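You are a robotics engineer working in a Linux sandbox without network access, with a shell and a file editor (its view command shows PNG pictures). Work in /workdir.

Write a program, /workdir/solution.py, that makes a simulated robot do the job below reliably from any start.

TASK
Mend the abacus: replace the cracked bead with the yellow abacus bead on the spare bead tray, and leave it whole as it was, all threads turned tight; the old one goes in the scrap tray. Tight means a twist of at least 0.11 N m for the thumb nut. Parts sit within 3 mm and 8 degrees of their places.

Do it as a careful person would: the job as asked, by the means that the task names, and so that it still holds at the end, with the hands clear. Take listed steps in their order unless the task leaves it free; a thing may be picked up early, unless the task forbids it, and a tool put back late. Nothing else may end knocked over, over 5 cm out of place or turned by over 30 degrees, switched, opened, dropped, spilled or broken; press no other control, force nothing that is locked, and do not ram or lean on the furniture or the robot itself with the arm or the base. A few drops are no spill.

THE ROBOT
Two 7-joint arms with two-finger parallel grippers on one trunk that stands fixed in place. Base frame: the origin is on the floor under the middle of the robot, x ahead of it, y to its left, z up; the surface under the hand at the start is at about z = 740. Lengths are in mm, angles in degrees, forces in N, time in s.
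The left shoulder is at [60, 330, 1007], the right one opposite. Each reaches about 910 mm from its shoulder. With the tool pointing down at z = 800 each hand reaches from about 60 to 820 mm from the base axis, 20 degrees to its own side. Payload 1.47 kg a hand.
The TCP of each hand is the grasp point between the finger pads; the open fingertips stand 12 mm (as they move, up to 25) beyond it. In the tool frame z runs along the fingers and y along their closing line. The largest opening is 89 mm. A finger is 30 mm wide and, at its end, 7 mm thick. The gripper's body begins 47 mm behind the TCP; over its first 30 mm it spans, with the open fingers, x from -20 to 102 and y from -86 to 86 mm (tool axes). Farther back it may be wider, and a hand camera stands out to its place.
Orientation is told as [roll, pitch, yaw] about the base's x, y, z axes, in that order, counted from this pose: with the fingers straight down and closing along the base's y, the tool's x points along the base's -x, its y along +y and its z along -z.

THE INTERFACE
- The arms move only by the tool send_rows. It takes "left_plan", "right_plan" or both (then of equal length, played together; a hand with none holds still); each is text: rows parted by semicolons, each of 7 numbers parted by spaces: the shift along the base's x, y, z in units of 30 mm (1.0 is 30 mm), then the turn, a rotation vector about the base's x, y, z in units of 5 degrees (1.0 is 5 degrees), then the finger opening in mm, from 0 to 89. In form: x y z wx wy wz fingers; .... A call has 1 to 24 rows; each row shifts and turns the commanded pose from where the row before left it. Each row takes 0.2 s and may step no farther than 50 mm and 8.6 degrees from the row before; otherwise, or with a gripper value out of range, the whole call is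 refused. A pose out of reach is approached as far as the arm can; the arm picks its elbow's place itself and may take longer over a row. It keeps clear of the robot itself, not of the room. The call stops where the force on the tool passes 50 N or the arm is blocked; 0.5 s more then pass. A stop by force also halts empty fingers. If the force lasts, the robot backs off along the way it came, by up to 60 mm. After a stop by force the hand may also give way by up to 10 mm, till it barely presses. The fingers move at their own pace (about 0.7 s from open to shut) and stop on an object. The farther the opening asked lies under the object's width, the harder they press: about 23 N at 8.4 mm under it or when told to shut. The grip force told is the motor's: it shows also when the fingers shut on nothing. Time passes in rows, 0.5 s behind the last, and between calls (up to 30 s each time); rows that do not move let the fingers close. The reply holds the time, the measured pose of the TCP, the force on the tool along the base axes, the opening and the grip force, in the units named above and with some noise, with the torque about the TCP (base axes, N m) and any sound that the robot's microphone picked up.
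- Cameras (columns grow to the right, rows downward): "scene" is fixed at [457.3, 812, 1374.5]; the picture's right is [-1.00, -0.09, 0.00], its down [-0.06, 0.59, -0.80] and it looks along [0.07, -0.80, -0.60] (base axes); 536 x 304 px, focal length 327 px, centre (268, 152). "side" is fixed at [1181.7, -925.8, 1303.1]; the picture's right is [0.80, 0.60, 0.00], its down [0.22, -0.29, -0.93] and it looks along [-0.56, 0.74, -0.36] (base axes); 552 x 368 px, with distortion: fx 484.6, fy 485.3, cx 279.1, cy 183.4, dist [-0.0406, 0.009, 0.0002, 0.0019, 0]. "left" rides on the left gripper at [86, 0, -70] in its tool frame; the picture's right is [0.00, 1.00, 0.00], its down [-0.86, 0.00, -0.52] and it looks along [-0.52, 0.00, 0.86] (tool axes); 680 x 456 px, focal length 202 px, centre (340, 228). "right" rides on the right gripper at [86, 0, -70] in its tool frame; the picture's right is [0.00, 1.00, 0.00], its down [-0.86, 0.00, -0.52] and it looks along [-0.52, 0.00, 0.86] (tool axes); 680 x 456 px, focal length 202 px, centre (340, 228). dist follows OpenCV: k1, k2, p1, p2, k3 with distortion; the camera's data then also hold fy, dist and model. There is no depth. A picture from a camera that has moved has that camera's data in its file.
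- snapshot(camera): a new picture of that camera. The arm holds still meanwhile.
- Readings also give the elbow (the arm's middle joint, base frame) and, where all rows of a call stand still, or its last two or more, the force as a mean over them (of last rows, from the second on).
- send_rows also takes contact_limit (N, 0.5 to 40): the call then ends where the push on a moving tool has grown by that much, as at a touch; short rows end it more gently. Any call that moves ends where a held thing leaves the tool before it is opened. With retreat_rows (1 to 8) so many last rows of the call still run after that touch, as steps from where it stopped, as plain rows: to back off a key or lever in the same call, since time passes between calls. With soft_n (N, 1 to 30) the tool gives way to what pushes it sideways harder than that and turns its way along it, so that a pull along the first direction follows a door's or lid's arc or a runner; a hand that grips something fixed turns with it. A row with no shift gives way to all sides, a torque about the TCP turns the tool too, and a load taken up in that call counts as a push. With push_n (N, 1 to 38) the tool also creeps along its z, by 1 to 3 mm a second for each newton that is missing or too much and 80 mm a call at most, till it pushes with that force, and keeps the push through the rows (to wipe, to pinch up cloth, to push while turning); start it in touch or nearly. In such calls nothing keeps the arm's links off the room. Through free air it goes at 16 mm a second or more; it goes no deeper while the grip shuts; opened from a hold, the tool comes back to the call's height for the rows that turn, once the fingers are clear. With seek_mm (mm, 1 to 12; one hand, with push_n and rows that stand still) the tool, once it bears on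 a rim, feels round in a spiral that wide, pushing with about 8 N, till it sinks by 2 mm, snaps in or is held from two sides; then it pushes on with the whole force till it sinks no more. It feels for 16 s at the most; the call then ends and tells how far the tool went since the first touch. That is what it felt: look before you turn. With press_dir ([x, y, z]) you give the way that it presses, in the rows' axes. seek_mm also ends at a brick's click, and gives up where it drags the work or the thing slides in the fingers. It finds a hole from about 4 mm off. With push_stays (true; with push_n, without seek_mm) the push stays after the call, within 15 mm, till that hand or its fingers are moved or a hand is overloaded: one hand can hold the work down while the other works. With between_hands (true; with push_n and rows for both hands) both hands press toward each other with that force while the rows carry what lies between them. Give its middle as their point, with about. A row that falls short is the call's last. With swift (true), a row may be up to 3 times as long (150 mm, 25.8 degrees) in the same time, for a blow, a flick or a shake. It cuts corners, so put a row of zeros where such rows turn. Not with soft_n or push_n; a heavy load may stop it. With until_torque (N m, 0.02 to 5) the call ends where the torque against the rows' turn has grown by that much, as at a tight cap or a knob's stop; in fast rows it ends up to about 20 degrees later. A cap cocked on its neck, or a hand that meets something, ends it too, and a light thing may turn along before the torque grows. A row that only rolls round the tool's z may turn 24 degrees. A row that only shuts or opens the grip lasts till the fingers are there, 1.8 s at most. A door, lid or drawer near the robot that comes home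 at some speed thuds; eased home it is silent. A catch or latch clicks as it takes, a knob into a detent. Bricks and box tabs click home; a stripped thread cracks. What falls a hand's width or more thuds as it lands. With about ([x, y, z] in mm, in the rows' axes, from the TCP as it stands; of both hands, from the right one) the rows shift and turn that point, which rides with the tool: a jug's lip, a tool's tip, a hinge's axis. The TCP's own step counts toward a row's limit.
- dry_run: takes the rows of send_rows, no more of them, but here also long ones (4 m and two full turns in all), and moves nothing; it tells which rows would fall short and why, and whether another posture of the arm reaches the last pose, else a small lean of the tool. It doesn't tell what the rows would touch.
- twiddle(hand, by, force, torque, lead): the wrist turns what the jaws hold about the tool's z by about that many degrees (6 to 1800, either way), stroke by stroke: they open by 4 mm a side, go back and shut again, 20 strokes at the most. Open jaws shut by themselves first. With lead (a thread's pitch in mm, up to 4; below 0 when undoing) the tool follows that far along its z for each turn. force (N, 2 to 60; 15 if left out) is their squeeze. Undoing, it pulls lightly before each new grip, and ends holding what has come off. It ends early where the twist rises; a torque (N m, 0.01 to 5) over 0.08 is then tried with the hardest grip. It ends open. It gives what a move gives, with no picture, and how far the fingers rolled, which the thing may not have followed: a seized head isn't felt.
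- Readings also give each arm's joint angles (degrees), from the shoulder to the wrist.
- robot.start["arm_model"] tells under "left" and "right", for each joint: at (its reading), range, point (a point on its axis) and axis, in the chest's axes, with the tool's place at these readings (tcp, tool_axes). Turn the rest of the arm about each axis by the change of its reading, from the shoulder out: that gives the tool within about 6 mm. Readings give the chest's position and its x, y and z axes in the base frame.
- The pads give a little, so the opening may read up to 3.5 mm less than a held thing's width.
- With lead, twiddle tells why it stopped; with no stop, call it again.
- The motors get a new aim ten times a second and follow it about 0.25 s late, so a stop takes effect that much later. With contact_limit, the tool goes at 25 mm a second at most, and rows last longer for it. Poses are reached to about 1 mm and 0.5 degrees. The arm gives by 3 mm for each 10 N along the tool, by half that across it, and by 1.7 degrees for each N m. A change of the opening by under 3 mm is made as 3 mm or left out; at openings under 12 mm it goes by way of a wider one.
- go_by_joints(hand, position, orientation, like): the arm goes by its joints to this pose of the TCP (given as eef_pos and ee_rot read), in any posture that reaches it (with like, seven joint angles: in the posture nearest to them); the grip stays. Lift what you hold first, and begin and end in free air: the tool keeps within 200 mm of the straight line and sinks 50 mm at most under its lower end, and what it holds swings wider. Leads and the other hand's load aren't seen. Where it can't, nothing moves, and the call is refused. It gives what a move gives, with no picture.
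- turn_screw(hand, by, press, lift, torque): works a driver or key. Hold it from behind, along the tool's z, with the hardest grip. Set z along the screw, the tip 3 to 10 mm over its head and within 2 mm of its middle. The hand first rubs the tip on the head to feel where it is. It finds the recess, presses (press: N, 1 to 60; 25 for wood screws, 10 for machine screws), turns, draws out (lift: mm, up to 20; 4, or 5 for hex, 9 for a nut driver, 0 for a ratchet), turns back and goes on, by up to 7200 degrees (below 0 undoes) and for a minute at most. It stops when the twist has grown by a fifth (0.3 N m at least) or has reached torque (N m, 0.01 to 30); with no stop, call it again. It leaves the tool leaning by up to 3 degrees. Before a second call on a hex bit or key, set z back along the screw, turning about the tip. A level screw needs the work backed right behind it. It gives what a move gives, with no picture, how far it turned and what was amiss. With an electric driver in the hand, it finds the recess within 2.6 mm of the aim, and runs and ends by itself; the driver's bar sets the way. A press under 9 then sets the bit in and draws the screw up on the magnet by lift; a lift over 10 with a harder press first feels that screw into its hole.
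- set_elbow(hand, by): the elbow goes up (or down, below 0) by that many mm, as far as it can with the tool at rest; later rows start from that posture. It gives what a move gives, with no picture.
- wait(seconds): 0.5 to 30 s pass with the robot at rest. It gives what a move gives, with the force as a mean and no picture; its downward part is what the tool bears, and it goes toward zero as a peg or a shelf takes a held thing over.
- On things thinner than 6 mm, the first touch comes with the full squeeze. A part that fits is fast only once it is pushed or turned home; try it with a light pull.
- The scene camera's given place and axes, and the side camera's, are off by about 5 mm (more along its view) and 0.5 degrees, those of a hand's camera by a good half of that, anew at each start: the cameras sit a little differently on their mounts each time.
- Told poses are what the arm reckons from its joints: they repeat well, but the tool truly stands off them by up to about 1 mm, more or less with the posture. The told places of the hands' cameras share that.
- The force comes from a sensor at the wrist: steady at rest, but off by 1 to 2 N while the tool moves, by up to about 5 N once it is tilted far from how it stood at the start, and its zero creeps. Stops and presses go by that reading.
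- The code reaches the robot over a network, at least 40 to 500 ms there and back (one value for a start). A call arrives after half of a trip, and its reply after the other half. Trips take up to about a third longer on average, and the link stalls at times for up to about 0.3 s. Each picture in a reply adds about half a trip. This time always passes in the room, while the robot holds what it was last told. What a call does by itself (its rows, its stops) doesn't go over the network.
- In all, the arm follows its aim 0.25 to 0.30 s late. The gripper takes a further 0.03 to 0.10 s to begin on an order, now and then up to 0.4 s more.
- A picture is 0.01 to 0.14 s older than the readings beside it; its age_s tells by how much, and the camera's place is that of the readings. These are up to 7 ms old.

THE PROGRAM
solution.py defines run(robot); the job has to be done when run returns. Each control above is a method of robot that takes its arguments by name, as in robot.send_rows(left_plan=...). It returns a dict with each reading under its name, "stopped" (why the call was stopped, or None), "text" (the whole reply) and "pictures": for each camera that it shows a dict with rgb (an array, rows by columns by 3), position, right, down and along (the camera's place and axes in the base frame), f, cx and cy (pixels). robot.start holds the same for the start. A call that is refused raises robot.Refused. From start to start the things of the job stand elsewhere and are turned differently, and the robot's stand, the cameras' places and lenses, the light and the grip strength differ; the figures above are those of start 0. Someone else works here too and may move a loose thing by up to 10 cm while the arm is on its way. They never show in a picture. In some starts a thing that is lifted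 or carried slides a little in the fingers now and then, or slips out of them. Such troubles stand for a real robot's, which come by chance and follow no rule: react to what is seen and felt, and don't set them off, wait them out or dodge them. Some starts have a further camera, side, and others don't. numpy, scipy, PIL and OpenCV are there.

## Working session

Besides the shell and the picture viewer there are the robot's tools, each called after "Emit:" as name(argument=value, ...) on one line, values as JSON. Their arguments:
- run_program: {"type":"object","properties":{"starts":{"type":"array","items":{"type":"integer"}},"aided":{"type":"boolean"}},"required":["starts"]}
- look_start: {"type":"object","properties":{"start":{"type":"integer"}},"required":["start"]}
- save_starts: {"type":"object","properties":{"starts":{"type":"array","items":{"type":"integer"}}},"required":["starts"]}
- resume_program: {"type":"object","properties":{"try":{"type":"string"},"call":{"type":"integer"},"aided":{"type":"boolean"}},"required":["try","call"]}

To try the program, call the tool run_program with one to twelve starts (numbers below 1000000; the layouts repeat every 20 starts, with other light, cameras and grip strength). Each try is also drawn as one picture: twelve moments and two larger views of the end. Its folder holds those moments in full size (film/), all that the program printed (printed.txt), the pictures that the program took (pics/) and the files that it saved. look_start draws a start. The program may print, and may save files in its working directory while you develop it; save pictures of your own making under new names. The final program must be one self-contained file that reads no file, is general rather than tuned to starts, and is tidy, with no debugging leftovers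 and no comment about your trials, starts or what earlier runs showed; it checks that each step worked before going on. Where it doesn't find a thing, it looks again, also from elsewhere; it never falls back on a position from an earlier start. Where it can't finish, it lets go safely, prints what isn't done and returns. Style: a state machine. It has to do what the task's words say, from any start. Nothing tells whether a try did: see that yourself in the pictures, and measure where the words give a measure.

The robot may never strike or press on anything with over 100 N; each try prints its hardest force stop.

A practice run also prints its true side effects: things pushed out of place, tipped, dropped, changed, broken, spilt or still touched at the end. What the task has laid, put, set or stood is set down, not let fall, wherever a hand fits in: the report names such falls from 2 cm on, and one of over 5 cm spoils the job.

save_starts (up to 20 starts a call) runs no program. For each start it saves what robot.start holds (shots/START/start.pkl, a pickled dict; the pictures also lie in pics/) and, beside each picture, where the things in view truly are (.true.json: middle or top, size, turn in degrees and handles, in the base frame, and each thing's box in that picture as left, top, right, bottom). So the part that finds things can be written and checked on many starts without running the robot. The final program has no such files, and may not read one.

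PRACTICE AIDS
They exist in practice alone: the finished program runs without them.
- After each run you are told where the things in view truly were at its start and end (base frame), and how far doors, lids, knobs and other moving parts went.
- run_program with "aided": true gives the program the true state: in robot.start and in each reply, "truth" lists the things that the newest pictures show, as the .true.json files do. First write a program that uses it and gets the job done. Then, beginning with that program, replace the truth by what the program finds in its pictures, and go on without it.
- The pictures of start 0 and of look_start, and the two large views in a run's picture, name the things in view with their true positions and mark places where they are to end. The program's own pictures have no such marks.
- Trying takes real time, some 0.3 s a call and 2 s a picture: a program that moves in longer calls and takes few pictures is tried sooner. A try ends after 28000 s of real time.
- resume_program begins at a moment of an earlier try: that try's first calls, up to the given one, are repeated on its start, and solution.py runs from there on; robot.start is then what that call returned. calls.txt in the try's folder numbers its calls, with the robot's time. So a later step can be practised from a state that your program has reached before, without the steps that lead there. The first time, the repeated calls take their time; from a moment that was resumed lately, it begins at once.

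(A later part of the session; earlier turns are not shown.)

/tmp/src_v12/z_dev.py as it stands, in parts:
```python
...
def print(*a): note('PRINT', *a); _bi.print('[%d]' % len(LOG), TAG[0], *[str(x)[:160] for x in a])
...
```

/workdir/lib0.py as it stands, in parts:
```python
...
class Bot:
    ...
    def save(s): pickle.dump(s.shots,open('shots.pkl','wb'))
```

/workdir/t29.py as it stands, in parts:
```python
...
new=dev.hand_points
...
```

Emit:
run_program(starts=[310,311,312,314,316,317,318,319,320,323,333,335])

```text
start 310: the program ran to its end; ended at 853 s after 510 calls; force stops 0; side effects: none; picture: runs/036_start310/film.png
truly, at the start (base frame, mm): abacus base middle [492.0, -8.0, 830.0], turned -101.0 degrees; blue abacus bead middle [502.0, 41.0, 773.0], turned -101.0 degrees; blue abacus bead middle [502.0, 41.0, 791.0], turned -101.0 degrees; blue abacus bead middle [502.0, 41.0, 809.0], turned -101.0 degrees; blue abacus bead middle [502.0, 41.0, 827.0], turned -101.0 degrees; yellow abacus bead middle [492.0, -8.0, 773.0], turned -101.0 degrees; yellow abacus bead middle [492.0, -8.0, 791.0], turned -101.0 degrees; yellow abacus bead middle [492.0, -8.0, 809.0], turned -101.0 degrees; yellow abacus bead middle [487.0, 381.0, 753.0], turned -104.0 degrees; green abacus bead middle [482.0, -57.0, 773.0], turned -101.0 degrees; green abacus bead middle [482.0, -57.0, 791.0], turned -101.0 degrees; green abacus bead middle [482.0, -57.0, 809.0], turned -101.0 degrees; green abacus bead middle [482.0, -57.0, 827.0], turned -101.0 degrees; abacus beam middle [492.0, -8.0, 860.0], turned -101.0 degrees; red abacus bead middle [502.0, 41.0, 875.0], turned -101.0 degrees; red abacus bead middle [492.0, -8.0, 875.0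], turned -101.0 degrees
truly, at the end (base frame, mm): abacus base middle [490.0, -8.0, 830.0], turned -103.0 degrees; blue abacus bead middle [501.0, 40.0, 773.0], turned -103.0 degrees; blue abacus bead middle [501.0, 40.0, 791.0], turned -103.0 degrees; blue abacus bead middle [501.0, 40.0, 809.0], turned -103.0 degrees; blue abacus bead middle [501.0, 41.0, 827.0], turned -103.0 degrees; yellow abacus bead middle [490.0, -8.0, 773.0], turned -103.0 degrees; yellow abacus bead middle [490.0, -8.0, 791.0], turned -103.0 degrees; yellow abacus bead middle [490.0, -8.0, 809.0], turned -103.0 degrees; yellow abacus bead middle [490.0, -8.0, 827.0], turned -119.0 degrees; green abacus bead middle [479.0, -57.0, 773.0], turned -103.0 degrees; green abacus bead middle [479.0, -57.0, 791.0], turned -103.0 degrees; green abacus bead middle [479.0, -57.0, 809.0], turned -103.0 degrees; green abacus bead middle [479.0, -57.0, 827.0], turned -103.0 degrees; abacus beam middle [490.0, -9.0, 860.0], turned -103.0 degrees; red abacus bead middle [501.0, 40.0, 875.0], turned -103.0 degrees; red abacus bead middle [490.0, -9.0, 875.0], turned -103.0 degrees
The abacus is mended: the spare bead is on, the nut is tight and the cracked bead is in the scrap tray.

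start 311: the program ran to its end; ended at 831 s after 503 calls; force stops 0; side effects: none; picture: runs/036_start311/film.png
truly, at the start (base frame, mm): abacus base middle [607.0, 80.0, 830.0], turned -83.0 degrees; blue abacus bead middle [601.0, 130.0, 773.0], turned -83.0 degrees; blue abacus bead middle [601.0, 130.0, 791.0], turned -83.0 degrees; blue abacus bead middle [601.0, 130.0, 809.0], turned -83.0 degrees; blue abacus bead middle [601.0, 130.0, 827.0], turned -83.0 degrees; yellow abacus bead middle [607.0, 80.0, 773.0], turned -83.0 degrees; yellow abacus bead middle [607.0, 80.0, 791.0], turned -83.0 degrees; yellow abacus bead middle [607.0, 80.0, 809.0], turned -83.0 degrees; yellow abacus bead middle [467.0, 400.0, 753.0], turned -122.0 degrees; green abacus bead middle [613.0, 30.0, 773.0], turned -83.0 degrees; green abacus bead middle [613.0, 30.0, 791.0], turned -83.0 degrees; green abacus bead middle [613.0, 30.0, 809.0], turned -83.0 degrees; green abacus bead middle [613.0, 30.0, 827.0], turned -83.0 degrees; abacus beam middle [607.0, 80.0, 860.0], turned -83.0 degrees; red abacus bead middle [601.0, 130.0, 875.0], turned -83.0 degrees; red abacus bead middle [607.0, 80.0, 875.0], turned -83.0 degrees
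truly, at the end (base frame, mm): abacus base middle [608.0, 81.0, 830.0], turned -84.0 degrees; blue abacus bead middle [603.0, 131.0, 773.0], turned -84.0 degrees; blue abacus bead middle [603.0, 131.0, 791.0], turned -84.0 degrees; blue abacus bead middle [603.0, 131.0, 809.0], turned -84.0 degrees; blue abacus bead middle [603.0, 131.0, 827.0], turned -86.0 degrees; yellow abacus bead middle [608.0, 81.0, 773.0], turned -84.0 degrees; yellow abacus bead middle [608.0, 81.0, 791.0], turned -84.0 degrees; yellow abacus bead middle [608.0, 81.0, 809.0], turned -84.0 degrees; yellow abacus bead middle [608.0, 82.0, 827.0], turned -132.0 degrees; green abacus bead middle [613.0, 31.0, 773.0], turned -84.0 degrees; green abacus bead middle [613.0, 31.0, 791.0], turned -84.0 degrees; green abacus bead middle [613.0, 31.0, 809.0], turned -84.0 degrees; green abacus bead middle [613.0, 31.0, 827.0], turned -84.0 degrees; abacus beam middle [608.0, 81.0, 860.0], turned -84.0 degrees; red abacus bead middle [603.0, 131.0, 875.0], turned -84.0 degrees; red abacus bead middle [608.0, 82.0, 875.0], turned -85.0 degrees
The abacus is mended: the spare bead is on, the nut is tight and the cracked bead is in the scrap tray.

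start 312: the program ran to its end; ended at 802 s after 522 calls; force stops 0; side effects: none; picture: runs/036_start312/film.png
truly, at the start (base frame, mm): abacus base middle [593.0, -35.0, 830.0], turned -110.0 degrees; blue abacus bead middle [610.0, 12.0, 773.0], turned -110.0 degrees; blue abacus bead middle [610.0, 12.0, 791.0], turned -110.0 degrees; blue abacus bead middle [610.0, 12.0, 809.0], turned -110.0 degrees; blue abacus bead middle [610.0, 12.0, 827.0], turned -110.0 degrees; yellow abacus bead middle [593.0, -35.0, 773.0], turned -110.0 degrees; yellow abacus bead middle [593.0, -35.0, 791.0], turned -110.0 degrees; yellow abacus bead middle [593.0, -35.0, 809.0], turned -110.0 degrees; yellow abacus bead middle [575.0, 329.0, 753.0], turned -85.0 degrees; green abacus bead middle [576.0, -82.0, 773.0], turned -110.0 degrees; green abacus bead middle [576.0, -82.0, 791.0], turned -110.0 degrees; green abacus bead middle [576.0, -82.0, 809.0], turned -110.0 degrees; green abacus bead middle [576.0, -82.0, 827.0], turned -110.0 degrees; abacus beam middle [593.0, -35.0, 860.0], turned -110.0 degrees; red abacus bead middle [610.0, 12.0, 875.0], turned -110.0 degrees; red abacus bead middle [593.0, -35.0, 875.0], turned -110.0 degrees
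truly, at the end (base frame, mm): abacus base middle [592.0, -36.0, 830.0], turned -110.0 degrees; blue abacus bead middle [609.0, 11.0, 773.0], turned -110.0 degrees; blue abacus bead middle [609.0, 11.0, 791.0], turned -110.0 degrees; blue abacus bead middle [609.0, 11.0, 809.0], turned -110.0 degrees; blue abacus bead middle [609.0, 11.0, 827.0], turned -110.0 degrees; yellow abacus bead middle [592.0, -36.0, 773.0], turned -110.0 degrees; yellow abacus bead middle [592.0, -36.0, 791.0], turned -110.0 degrees; yellow abacus bead middle [592.0, -36.0, 809.0], turned -110.0 degrees; yellow abacus bead middle [592.0, -36.0, 827.0], turned -151.0 degrees; green abacus bead middle [574.0, -83.0, 773.0], turned -110.0 degrees; green abacus bead middle [574.0, -83.0, 791.0], turned -110.0 degrees; green abacus bead middle [574.0, -83.0, 809.0], turned -110.0 degrees; green abacus bead middle [574.0, -83.0, 827.0], turned -110.0 degrees; abacus beam middle [591.0, -36.0, 860.0], turned -110.0 degrees; red abacus bead middle [609.0, 10.0, 875.0], turned -110.0 degrees; red abacus bead middle [591.0, -36.0, 875.0], turned -111.0 degrees
The abacus is mended: the spare bead is on, the nut is tight and the cracked bead is in the scrap tray.

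start 314: the program ran to its end; ended at 941 s after 504 calls; force stops 0; side effects: none; picture: runs/036_start314/film.png
truly, at the start (base frame, mm): abacus base middle [405.0, -131.0, 830.0], turned -49.0 degrees; blue abacus bead middle [373.0, -93.0, 773.0], turned -49.0 degrees; blue abacus bead middle [373.0, -93.0, 791.0], turned -49.0 degrees; blue abacus bead middle [373.0, -93.0, 809.0], turned -49.0 degrees; blue abacus bead middle [373.0, -93.0, 827.0], turned -49.0 degrees; yellow abacus bead middle [405.0, -131.0, 773.0], turned -49.0 degrees; yellow abacus bead middle [405.0, -131.0, 791.0], turned -49.0 degrees; yellow abacus bead middle [405.0, -131.0, 809.0], turned -49.0 degrees; yellow abacus bead middle [497.0, 243.0, 753.0], turned -111.0 degrees; green abacus bead middle [438.0, -168.0, 773.0], turned -49.0 degrees; green abacus bead middle [438.0, -168.0, 791.0], turned -49.0 degrees; green abacus bead middle [438.0, -168.0, 809.0], turned -49.0 degrees; green abacus bead middle [438.0, -168.0, 827.0], turned -49.0 degrees; abacus beam middle [405.0, -131.0, 860.0], turned -49.0 degrees; red abacus bead middle [373.0, -93.0, 875.0], turned -49.0 degrees; red abacus bead middle [405.0, -131.0, 875.0], turned -49.0 degrees
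truly, at the end (base frame, mm): abacus base middle [399.0, -128.0, 830.0], turned -46.0 degrees; blue abacus bead middle [364.0, -91.0, 773.0], turned -46.0 degrees; blue abacus bead middle [364.0, -91.0, 791.0], turned -46.0 degrees; blue abacus bead middle [364.0, -91.0, 809.0], turned -46.0 degrees; blue abacus bead middle [364.0, -91.0, 827.0], turned -46.0 degrees; yellow abacus bead middle [399.0, -127.0, 773.0], turned -45.0 degrees; yellow abacus bead middle [399.0, -127.0, 791.0], turned -45.0 degrees; yellow abacus bead middle [399.0, -127.0, 809.0], turned -46.0 degrees; yellow abacus bead middle [399.0, -127.0, 827.0], turned 128.0 degrees; green abacus bead middle [434.0, -164.0, 773.0], turned -45.0 degrees; green abacus bead middle [434.0, -164.0, 791.0], turned -45.0 degrees; green abacus bead middle [434.0, -163.0, 809.0], turned -44.0 degrees; green abacus bead middle [434.0, -163.0, 827.0], turned -44.0 degrees; abacus beam middle [399.0, -128.0, 860.0], turned -46.0 degrees; red abacus bead middle [364.0, -92.0, 875.0], turned -46.0 degrees; red abacus bead middle [399.0, -128.0, 875.0], turned -46.0 degrees
The abacus is mended: the spare bead is on, the nut is tight and the cracked bead is in the scrap tray.

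start 316: the program ran to its end; ended at 785 s after 497 calls; force stops 0; side effects: none; picture: runs/036_start316/film.png
truly, at the start (base frame, mm): abacus base middle [438.0, -2.0, 830.0], turned -69.0 degrees; blue abacus bead middle [420.0, 45.0, 773.0], turned -69.0 degrees; blue abacus bead middle [420.0, 45.0, 791.0], turned -69.0 degrees; blue abacus bead middle [420.0, 45.0, 809.0], turned -69.0 degrees; blue abacus bead middle [420.0, 45.0, 827.0], turned -69.0 degrees; yellow abacus bead middle [438.0, -2.0, 773.0], turned -69.0 degrees; yellow abacus bead middle [438.0, -2.0, 791.0], turned -69.0 degrees; yellow abacus bead middle [438.0, -2.0, 809.0], turned -69.0 degrees; yellow abacus bead middle [461.0, 339.0, 753.0], turned -105.0 degrees; green abacus bead middle [456.0, -48.0, 773.0], turned -69.0 degrees; green abacus bead middle [456.0, -48.0, 791.0], turned -69.0 degrees; green abacus bead middle [456.0, -48.0, 809.0], turned -69.0 degrees; green abacus bead middle [456.0, -48.0, 827.0], turned -69.0 degrees; abacus beam middle [438.0, -2.0, 860.0], turned -69.0 degrees; red abacus bead middle [420.0, 45.0, 875.0], turned -69.0 degrees; red abacus bead middle [438.0, -2.0, 875.0], turned -69.0 degrees
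truly, at the end (base frame, mm): abacus base middle [436.0, -1.0, 830.0], turned -69.0 degrees; blue abacus bead middle [418.0, 46.0, 773.0], turned -69.0 degrees; blue abacus bead middle [418.0, 46.0, 791.0], turned -69.0 degrees; blue abacus bead middle [418.0, 46.0, 809.0], turned -69.0 degrees; blue abacus bead middle [418.0, 46.0, 827.0], turned -69.0 degrees; yellow abacus bead middle [436.0, -1.0, 773.0], turned -69.0 degrees; yellow abacus bead middle [436.0, -1.0, 791.0], turned -69.0 degrees; yellow abacus bead middle [436.0, -1.0, 809.0], turned -69.0 degrees; yellow abacus bead middle [437.0, -1.0, 827.0], turned -85.0 degrees; green abacus bead middle [454.0, -48.0, 773.0], turned -69.0 degrees; green abacus bead middle [454.0, -48.0, 791.0], turned -69.0 degrees; green abacus bead middle [454.0, -48.0, 809.0], turned -69.0 degrees; green abacus bead middle [454.0, -48.0, 827.0], turned -68.0 degrees; abacus beam middle [436.0, -2.0, 860.0], turned -69.0 degrees; red abacus bead middle [418.0, 46.0, 875.0], turned -70.0 degrees; red abacus bead middle [436.0, -1.0, 875.0], turned -69.0 degrees
The abacus is mended: the spare bead is on, the nut is tight and the cracked bead is in the scrap tray.

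start 317: the program ran to its end; ended at 761 s after 494 calls; force stops 0; side effects: none; picture: runs/036_start317/film.png
truly, at the start (base frame, mm): abacus base middle [495.0, -50.0, 830.0], turned -119.0 degrees; blue abacus bead middle [519.0, -6.0, 773.0], turned -119.0 degrees; blue abacus bead middle [519.0, -6.0, 791.0], turned -119.0 degrees; blue abacus bead middle [519.0, -6.0, 809.0], turned -119.0 degrees; blue abacus bead middle [519.0, -6.0, 827.0], turned -119.0 degrees; yellow abacus bead middle [495.0, -50.0, 773.0], turned -119.0 degrees; yellow abacus bead middle [495.0, -50.0, 791.0], turned -119.0 degrees; yellow abacus bead middle [495.0, -50.0, 809.0], turned -119.0 degrees; yellow abacus bead middle [523.0, 265.0, 753.0], turned -97.0 degrees; green abacus bead middle [470.0, -93.0, 773.0], turned -119.0 degrees; green abacus bead middle [470.0, -93.0, 791.0], turned -119.0 degrees; green abacus bead middle [470.0, -93.0, 809.0], turned -119.0 degrees; green abacus bead middle [470.0, -93.0, 827.0], turned -119.0 degrees; abacus beam middle [495.0, -50.0, 860.0], turned -119.0 degrees; red abacus bead middle [519.0, -6.0, 875.0], turned -119.0 degrees; red abacus bead middle [495.0, -50.0, 875.0], turned -119.0 degrees
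truly, at the end (base frame, mm): abacus base middle [494.0, -50.0, 830.0], turned -120.0 degrees; blue abacus bead middle [519.0, -6.0, 773.0], turned -120.0 degrees; blue abacus bead middle [519.0, -6.0, 791.0], turned -120.0 degrees; blue abacus bead middle [519.0, -6.0, 809.0], turned -120.0 degrees; blue abacus bead middle [519.0, -6.0, 827.0], turned -120.0 degrees; yellow abacus bead middle [494.0, -50.0, 773.0], turned -120.0 degrees; yellow abacus bead middle [494.0, -50.0, 791.0], turned -120.0 degrees; yellow abacus bead middle [494.0, -50.0, 809.0], turned -120.0 degrees; yellow abacus bead middle [494.0, -49.0, 827.0], turned -128.0 degrees; green abacus bead middle [469.0, -93.0, 773.0], turned -120.0 degrees; green abacus bead middle [469.0, -93.0, 791.0], turned -120.0 degrees; green abacus bead middle [469.0, -93.0, 809.0], turned -120.0 degrees; green abacus bead middle [469.0, -93.0, 827.0], turned -119.0 degrees; abacus beam middle [494.0, -49.0, 860.0], turned -120.0 degrees; red abacus bead middle [518.0, -6.0, 875.0], turned -120.0 degrees; red abacus bead middle [494.0, -50.0, 875.0], turned -120.0 degrees
The abacus is mended: the spare bead is on, the nut is tight and the cracked bead is in the scrap tray.

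start 318: the program ran to its end; ended at 918 s after 551 calls; force stops 0; side effects: none; picture: runs/036_start318/film.png
truly, at the start (base frame, mm): abacus base middle [439.0, -134.0, 830.0], turned -57.0 degrees; blue abacus bead middle [412.0, -92.0, 773.0], turned -57.0 degrees; blue abacus bead middle [412.0, -92.0, 791.0], turned -57.0 degrees; blue abacus bead middle [412.0, -92.0, 809.0], turned -57.0 degrees; blue abacus bead middle [412.0, -92.0, 827.0], turned -57.0 degrees; yellow abacus bead middle [439.0, -134.0, 773.0], turned -57.0 degrees; yellow abacus bead middle [439.0, -134.0, 791.0], turned -57.0 degrees; yellow abacus bead middle [439.0, -134.0, 809.0], turned -57.0 degrees; yellow abacus bead middle [444.0, 282.0, 753.0], turned -96.0 degrees; green abacus bead middle [466.0, -176.0, 773.0], turned -57.0 degrees; green abacus bead middle [466.0, -176.0, 791.0], turned -57.0 degrees; green abacus bead middle [466.0, -176.0, 809.0], turned -57.0 degrees; green abacus bead middle [466.0, -176.0, 827.0], turned -57.0 degrees; abacus beam middle [439.0, -134.0, 860.0], turned -57.0 degrees; red abacus bead middle [412.0, -92.0, 875.0], turned -57.0 degrees; red abacus bead middle [439.0, -134.0, 875.0], turned -57.0 degrees
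truly, at the end (base frame, mm): abacus base middle [440.0, -133.0, 830.0], turned -57.0 degrees; blue abacus bead middle [413.0, -91.0, 773.0], turned -57.0 degrees; blue abacus bead middle [412.0, -91.0, 791.0], turned -57.0 degrees; blue abacus bead middle [412.0, -91.0, 809.0], turned -57.0 degrees; blue abacus bead middle [413.0, -91.0, 827.0], turned -57.0 degrees; yellow abacus bead middle [440.0, -133.0, 773.0], turned -57.0 degrees; yellow abacus bead middle [440.0, -133.0, 791.0], turned -57.0 degrees; yellow abacus bead middle [440.0, -133.0, 809.0], turned -57.0 degrees; yellow abacus bead middle [440.0, -133.0, 827.0], turned -121.0 degrees; green abacus bead middle [467.0, -175.0, 773.0], turned -57.0 degrees; green abacus bead middle [467.0, -175.0, 791.0], turned -57.0 degrees; green abacus bead middle [467.0, -175.0, 809.0], turned -57.0 degrees; green abacus bead middle [467.0, -175.0, 827.0], turned -56.0 degrees; abacus beam middle [439.0, -133.0, 860.0], turned -57.0 degrees; red abacus bead middle [412.0, -91.0, 875.0], turned -57.0 degrees; red abacus bead middle [439.0, -133.0, 875.0], turned -57.0 degrees
put_on: the thumb nut stopped 7 mm short
The abacus is mended: the spare bead is on, the nut is tight and the cracked bead is in the scrap tray.

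start 319: the program ran to its end; ended at 870 s after 503 calls; force stops 0; side effects: none; picture: runs/036_start319/film.png
truly, at the start (base frame, mm): abacus base middle [469.0, -36.0, 830.0], turned -95.0 degrees; blue abacus bead middle [474.0, 13.0, 773.0], turned -95.0 degrees; blue abacus bead middle [474.0, 13.0, 791.0], turned -95.0 degrees; blue abacus bead middle [474.0, 13.0, 809.0], turned -95.0 degrees; blue abacus bead middle [474.0, 13.0, 827.0], turned -95.0 degrees; yellow abacus bead middle [469.0, -36.0, 773.0], turned -95.0 degrees; yellow abacus bead middle [469.0, -36.0, 791.0], turned -95.0 degrees; yellow abacus bead middle [469.0, -36.0, 809.0], turned -95.0 degrees; yellow abacus bead middle [555.0, 351.0, 753.0], turned -78.0 degrees; green abacus bead middle [464.0, -86.0, 773.0], turned -95.0 degrees; green abacus bead middle [464.0, -86.0, 791.0], turned -95.0 degrees; green abacus bead middle [464.0, -86.0, 809.0], turned -95.0 degrees; green abacus bead middle [464.0, -86.0, 827.0], turned -95.0 degrees; abacus beam middle [469.0, -36.0, 860.0], turned -95.0 degrees; red abacus bead middle [474.0, 13.0, 875.0], turned -95.0 degrees; red abacus bead middle [469.0, -36.0, 875.0], turned -95.0 degrees
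truly, at the end (base frame, mm): abacus base middle [465.0, -36.0, 830.0], turned -97.0 degrees; blue abacus bead middle [471.0, 13.0, 773.0], turned -97.0 degrees; blue abacus bead middle [471.0, 13.0, 791.0], turned -97.0 degrees; blue abacus bead middle [471.0, 13.0, 809.0], turned -97.0 degrees; blue abacus bead middle [471.0, 13.0, 827.0], turned -96.0 degrees; yellow abacus bead middle [465.0, -37.0, 773.0], turned -96.0 degrees; yellow abacus bead middle [465.0, -37.0, 791.0], turned -96.0 degrees; yellow abacus bead middle [465.0, -37.0, 809.0], turned -96.0 degrees; yellow abacus bead middle [465.0, -37.0, 827.0], turned -77.0 degrees; green abacus bead middle [460.0, -86.0, 773.0], turned -96.0 degrees; green abacus bead middle [460.0, -86.0, 791.0], turned -96.0 degrees; green abacus bead middle [460.0, -86.0, 809.0], turned -96.0 degrees; green abacus bead middle [460.0, -86.0, 827.0], turned -97.0 degrees; abacus beam middle [465.0, -37.0, 860.0], turned -96.0 degrees; red abacus bead middle [471.0, 13.0, 875.0], turned -97.0 degrees; red abacus bead middle [465.0, -36.0, 875.0], turned -98.0 degrees
The abacus is mended: the spare bead is on, the nut is tight and the cracked bead is in the scrap tray.

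start 320: the program ran to its end; ended at 852 s after 551 calls; force stops 0; side effects: none; picture: runs/036_start320/film.png
truly, at the start (base frame, mm): abacus base middle [633.0, -12.0, 830.0], turned -112.0 degrees; blue abacus bead middle [652.0, 34.0, 773.0], turned -112.0 degrees; blue abacus bead middle [652.0, 34.0, 791.0], turned -112.0 degrees; blue abacus bead middle [652.0, 34.0, 809.0], turned -112.0 degrees; blue abacus bead middle [652.0, 34.0, 827.0], turned -112.0 degrees; yellow abacus bead middle [633.0, -12.0, 773.0], turned -112.0 degrees; yellow abacus bead middle [633.0, -12.0, 791.0], turned -112.0 degrees; yellow abacus bead middle [633.0, -12.0, 809.0], turned -112.0 degrees; yellow abacus bead middle [624.0, 404.0, 753.0], turned -104.0 degrees; green abacus bead middle [614.0, -58.0, 773.0], turned -112.0 degrees; green abacus bead middle [614.0, -58.0, 791.0], turned -112.0 degrees; green abacus bead middle [614.0, -58.0, 809.0], turned -112.0 degrees; green abacus bead middle [614.0, -58.0, 827.0], turned -112.0 degrees; abacus beam middle [633.0, -12.0, 860.0], turned -112.0 degrees; red abacus bead middle [652.0, 34.0, 875.0], turned -112.0 degrees; red abacus bead middle [633.0, -12.0, 875.0], turned -112.0 degrees
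truly, at the end (base frame, mm): abacus base middle [632.0, -12.0, 830.0], turned -113.0 degrees; blue abacus bead middle [652.0, 34.0, 773.0], turned -113.0 degrees; blue abacus bead middle [652.0, 34.0, 791.0], turned -113.0 degrees; blue abacus bead middle [652.0, 34.0, 809.0], turned -113.0 degrees; blue abacus bead middle [652.0, 35.0, 827.0], turned -113.0 degrees; yellow abacus bead middle [632.0, -12.0, 773.0], turned -113.0 degrees; yellow abacus bead middle [632.0, -12.0, 791.0], turned -113.0 degrees; yellow abacus bead middle [632.0, -12.0, 809.0], turned -113.0 degrees; yellow abacus bead middle [633.0, -12.0, 827.0], turned -129.0 degrees; green abacus bead middle [613.0, -57.0, 773.0], turned -113.0 degrees; green abacus bead middle [613.0, -57.0, 791.0], turned -113.0 degrees; green abacus bead middle [613.0, -57.0, 809.0], turned -113.0 degrees; green abacus bead middle [613.0, -58.0, 827.0], turned -113.0 degrees; abacus beam middle [632.0, -12.0, 860.0], turned -113.0 degrees; red abacus bead middle [652.0, 35.0, 875.0], turned -113.0 degrees; red abacus bead middle [633.0, -12.0, 875.0], turned -113.0 degrees
pick_up: the beam has moved
put_on: the part slipped out of the fingers
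pick_up: the top rail has moved
pick_up: the top rail has moved
The abacus is mended: the spare bead is on, the nut is tight and the cracked bead is in the scrap tray.

start 323: the program ran to its end; ended at 793 s after 564 calls; force stops 1, the hardest at 50 N; side effects: none; picture: runs/036_start323/film.png
truly, at the start (base frame, mm): abacus base middle [720.0, 97.0, 830.0], turned -93.0 degrees; blue abacus bead middle [722.0, 147.0, 773.0], turned -93.0 degrees; blue abacus bead middle [722.0, 147.0, 791.0], turned -93.0 degrees; blue abacus bead middle [722.0, 147.0, 809.0], turned -93.0 degrees; blue abacus bead middle [722.0, 147.0, 827.0], turned -93.0 degrees; yellow abacus bead middle [720.0, 97.0, 773.0], turned -93.0 degrees; yellow abacus bead middle [720.0, 97.0, 791.0], turned -93.0 degrees; yellow abacus bead middle [720.0, 97.0, 809.0], turned -93.0 degrees; yellow abacus bead middle [593.0, 382.0, 753.0], turned -66.0 degrees; green abacus bead middle [717.0, 48.0, 773.0], turned -93.0 degrees; green abacus bead middle [717.0, 48.0, 791.0], turned -93.0 degrees; green abacus bead middle [717.0, 48.0, 809.0], turned -93.0 degrees; green abacus bead middle [717.0, 48.0, 827.0], turned -93.0 degrees; abacus beam middle [720.0, 97.0, 860.0], turned -93.0 degrees; red abacus bead middle [722.0, 147.0, 875.0], turned -93.0 degrees; red abacus bead middle [720.0, 97.0, 875.0], turned -93.0 degrees
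truly, at the end (base frame, mm): abacus base middle [720.0, 101.0, 830.0], turned -93.0 degrees; blue abacus bead middle [723.0, 151.0, 773.0], turned -93.0 degrees; blue abacus bead middle [723.0, 151.0, 791.0], turned -93.0 degrees; blue abacus bead middle [723.0, 151.0, 809.0], turned -93.0 degrees; blue abacus bead middle [723.0, 152.0, 827.0], turned -94.0 degrees; yellow abacus bead middle [720.0, 101.0, 773.0], turned -93.0 degrees; yellow abacus bead middle [720.0, 101.0, 791.0], turned -93.0 degrees; yellow abacus bead middle [720.0, 101.0, 809.0], turned -93.0 degrees; yellow abacus bead middle [720.0, 101.0, 827.0], turned -75.0 degrees; green abacus bead middle [718.0, 51.0, 773.0], turned -93.0 degrees; green abacus bead middle [718.0, 51.0, 791.0], turned -93.0 degrees; green abacus bead middle [718.0, 51.0, 809.0], turned -93.0 degrees; green abacus bead middle [718.0, 51.0, 827.0], turned -93.0 degrees; abacus beam middle [721.0, 101.0, 860.0], turned -93.0 degrees; red abacus bead middle [724.0, 152.0, 875.0], turned -94.0 degrees; red abacus bead middle [721.0, 102.0, 875.0], turned -94.0 degrees
pick_up: the top rail has moved
pick_up: the left arm did not get there: stopped in row 5 (left hand): the force on the tool passed its limit at 50 N (the readings are from after the stop); the commanded pose is now the measured one
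The abacus is mended: the spare bead is on, the nut is tight and the cracked bead is in the scrap tray.

start 333: the program ran to its end; ended at 931 s after 535 calls; force stops 0; side effects: none; picture: runs/036_start333/film.png
truly, at the start (base frame, mm): abacus base middle [627.0, -65.0, 830.0], turned -62.0 degrees; blue abacus bead middle [603.0, -21.0, 773.0], turned -62.0 degrees; blue abacus bead middle [603.0, -21.0, 791.0], turned -62.0 degrees; blue abacus bead middle [603.0, -21.0, 809.0], turned -62.0 degrees; blue abacus bead middle [603.0, -21.0, 827.0], turned -62.0 degrees; yellow abacus bead middle [627.0, -65.0, 773.0], turned -62.0 degrees; yellow abacus bead middle [627.0, -65.0, 791.0], turned -62.0 degrees; yellow abacus bead middle [627.0, -65.0, 809.0], turned -62.0 degrees; yellow abacus bead middle [700.0, 299.0, 753.0], turned -97.0 degrees; green abacus bead middle [650.0, -109.0, 773.0], turned -62.0 degrees; green abacus bead middle [650.0, -109.0, 791.0], turned -62.0 degrees; green abacus bead middle [650.0, -109.0, 809.0], turned -62.0 degrees; green abacus bead middle [650.0, -109.0, 827.0], turned -62.0 degrees; abacus beam middle [627.0, -65.0, 860.0], turned -62.0 degrees; red abacus bead middle [603.0, -21.0, 875.0], turned -62.0 degrees; red abacus bead middle [627.0, -65.0, 875.0], turned -62.0 degrees
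truly, at the end (base frame, mm): abacus base middle [626.0, -66.0, 830.0], turned -62.0 degrees; blue abacus bead middle [603.0, -21.0, 773.0], turned -62.0 degrees; blue abacus bead middle [603.0, -21.0, 791.0], turned -62.0 degrees; blue abacus bead middle [603.0, -21.0, 809.0], turned -62.0 degrees; blue abacus bead middle [603.0, -21.0, 827.0], turned -62.0 degrees; yellow abacus bead middle [626.0, -66.0, 773.0], turned -62.0 degrees; yellow abacus bead middle [626.0, -66.0, 791.0], turned -62.0 degrees; yellow abacus bead middle [626.0, -66.0, 809.0], turned -63.0 degrees; yellow abacus bead middle [626.0, -66.0, 827.0], turned -70.0 degrees; green abacus bead middle [649.0, -110.0, 773.0], turned -62.0 degrees; green abacus bead middle [649.0, -110.0, 791.0], turned -62.0 degrees; green abacus bead middle [649.0, -110.0, 809.0], turned -62.0 degrees; green abacus bead middle [649.0, -110.0, 827.0], turned -62.0 degrees; abacus beam middle [626.0, -65.0, 860.0], turned -62.0 degrees; red abacus bead middle [603.0, -21.0, 875.0], turned -62.0 degrees; red abacus bead middle [626.0, -65.0, 875.0], turned -63.0 degrees
pick_up: the fingers met something above the beam
The abacus is mended: the spare bead is on, the nut is tight and the cracked bead is in the scrap tray.

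start 335: the program ran to its end; ended at 760 s after 518 calls; force stops 0; side effects: none; picture: runs/036_start335/film.png
truly, at the start (base frame, mm): abacus base middle [626.0, -78.0, 830.0], turned -104.0 degrees; blue abacus bead middle [638.0, -30.0, 773.0], turned -104.0 degrees; blue abacus bead middle [638.0, -30.0, 791.0], turned -104.0 degrees; blue abacus bead middle [638.0, -30.0, 809.0], turned -104.0 degrees; blue abacus bead middle [638.0, -30.0, 827.0], turned -104.0 degrees; yellow abacus bead middle [626.0, -78.0, 773.0], turned -104.0 degrees; yellow abacus bead middle [626.0, -78.0, 791.0], turned -104.0 degrees; yellow abacus bead middle [626.0, -78.0, 809.0], turned -104.0 degrees; yellow abacus bead middle [653.0, 146.0, 753.0], turned -95.0 degrees; green abacus bead middle [614.0, -127.0, 773.0], turned -104.0 degrees; green abacus bead middle [614.0, -127.0, 791.0], turned -104.0 degrees; green abacus bead middle [614.0, -127.0, 809.0], turned -104.0 degrees; green abacus bead middle [614.0, -127.0, 827.0], turned -104.0 degrees; abacus beam middle [626.0, -78.0, 860.0], turned -104.0 degrees; red abacus bead middle [638.0, -30.0, 875.0], turned -104.0 degrees; red abacus bead middle [626.0, -78.0, 875.0], turned -104.0 degrees
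truly, at the end (base frame, mm): abacus base middle [625.0, -78.0, 830.0], turned -104.0 degrees; blue abacus bead middle [637.0, -29.0, 773.0], turned -104.0 degrees; blue abacus bead middle [637.0, -29.0, 791.0], turned -104.0 degrees; blue abacus bead middle [637.0, -29.0, 809.0], turned -104.0 degrees; blue abacus bead middle [637.0, -29.0, 827.0], turned -104.0 degrees; yellow abacus bead middle [625.0, -78.0, 773.0], turned -104.0 degrees; yellow abacus bead middle [625.0, -78.0, 791.0], turned -104.0 degrees; yellow abacus bead middle [625.0, -78.0, 809.0], turned -104.0 degrees; yellow abacus bead middle [626.0, -78.0, 827.0], turned -109.0 degrees; green abacus bead middle [613.0, -126.0, 773.0], turned -103.0 degrees; green abacus bead middle [613.0, -126.0, 791.0], turned -103.0 degrees; green abacus bead middle [613.0, -126.0, 809.0], turned -103.0 degrees; green abacus bead middle [613.0, -127.0, 827.0], turned -103.0 degrees; abacus beam middle [625.0, -77.0, 860.0], turned -103.0 degrees; red abacus bead middle [637.0, -29.0, 875.0], turned -103.0 degrees; red abacus bead middle [625.0, -77.0, 875.0], turned -103.0 degrees
The abacus is mended: the spare bead is on, the nut is tight and the cracked bead is in the scrap tray.
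```

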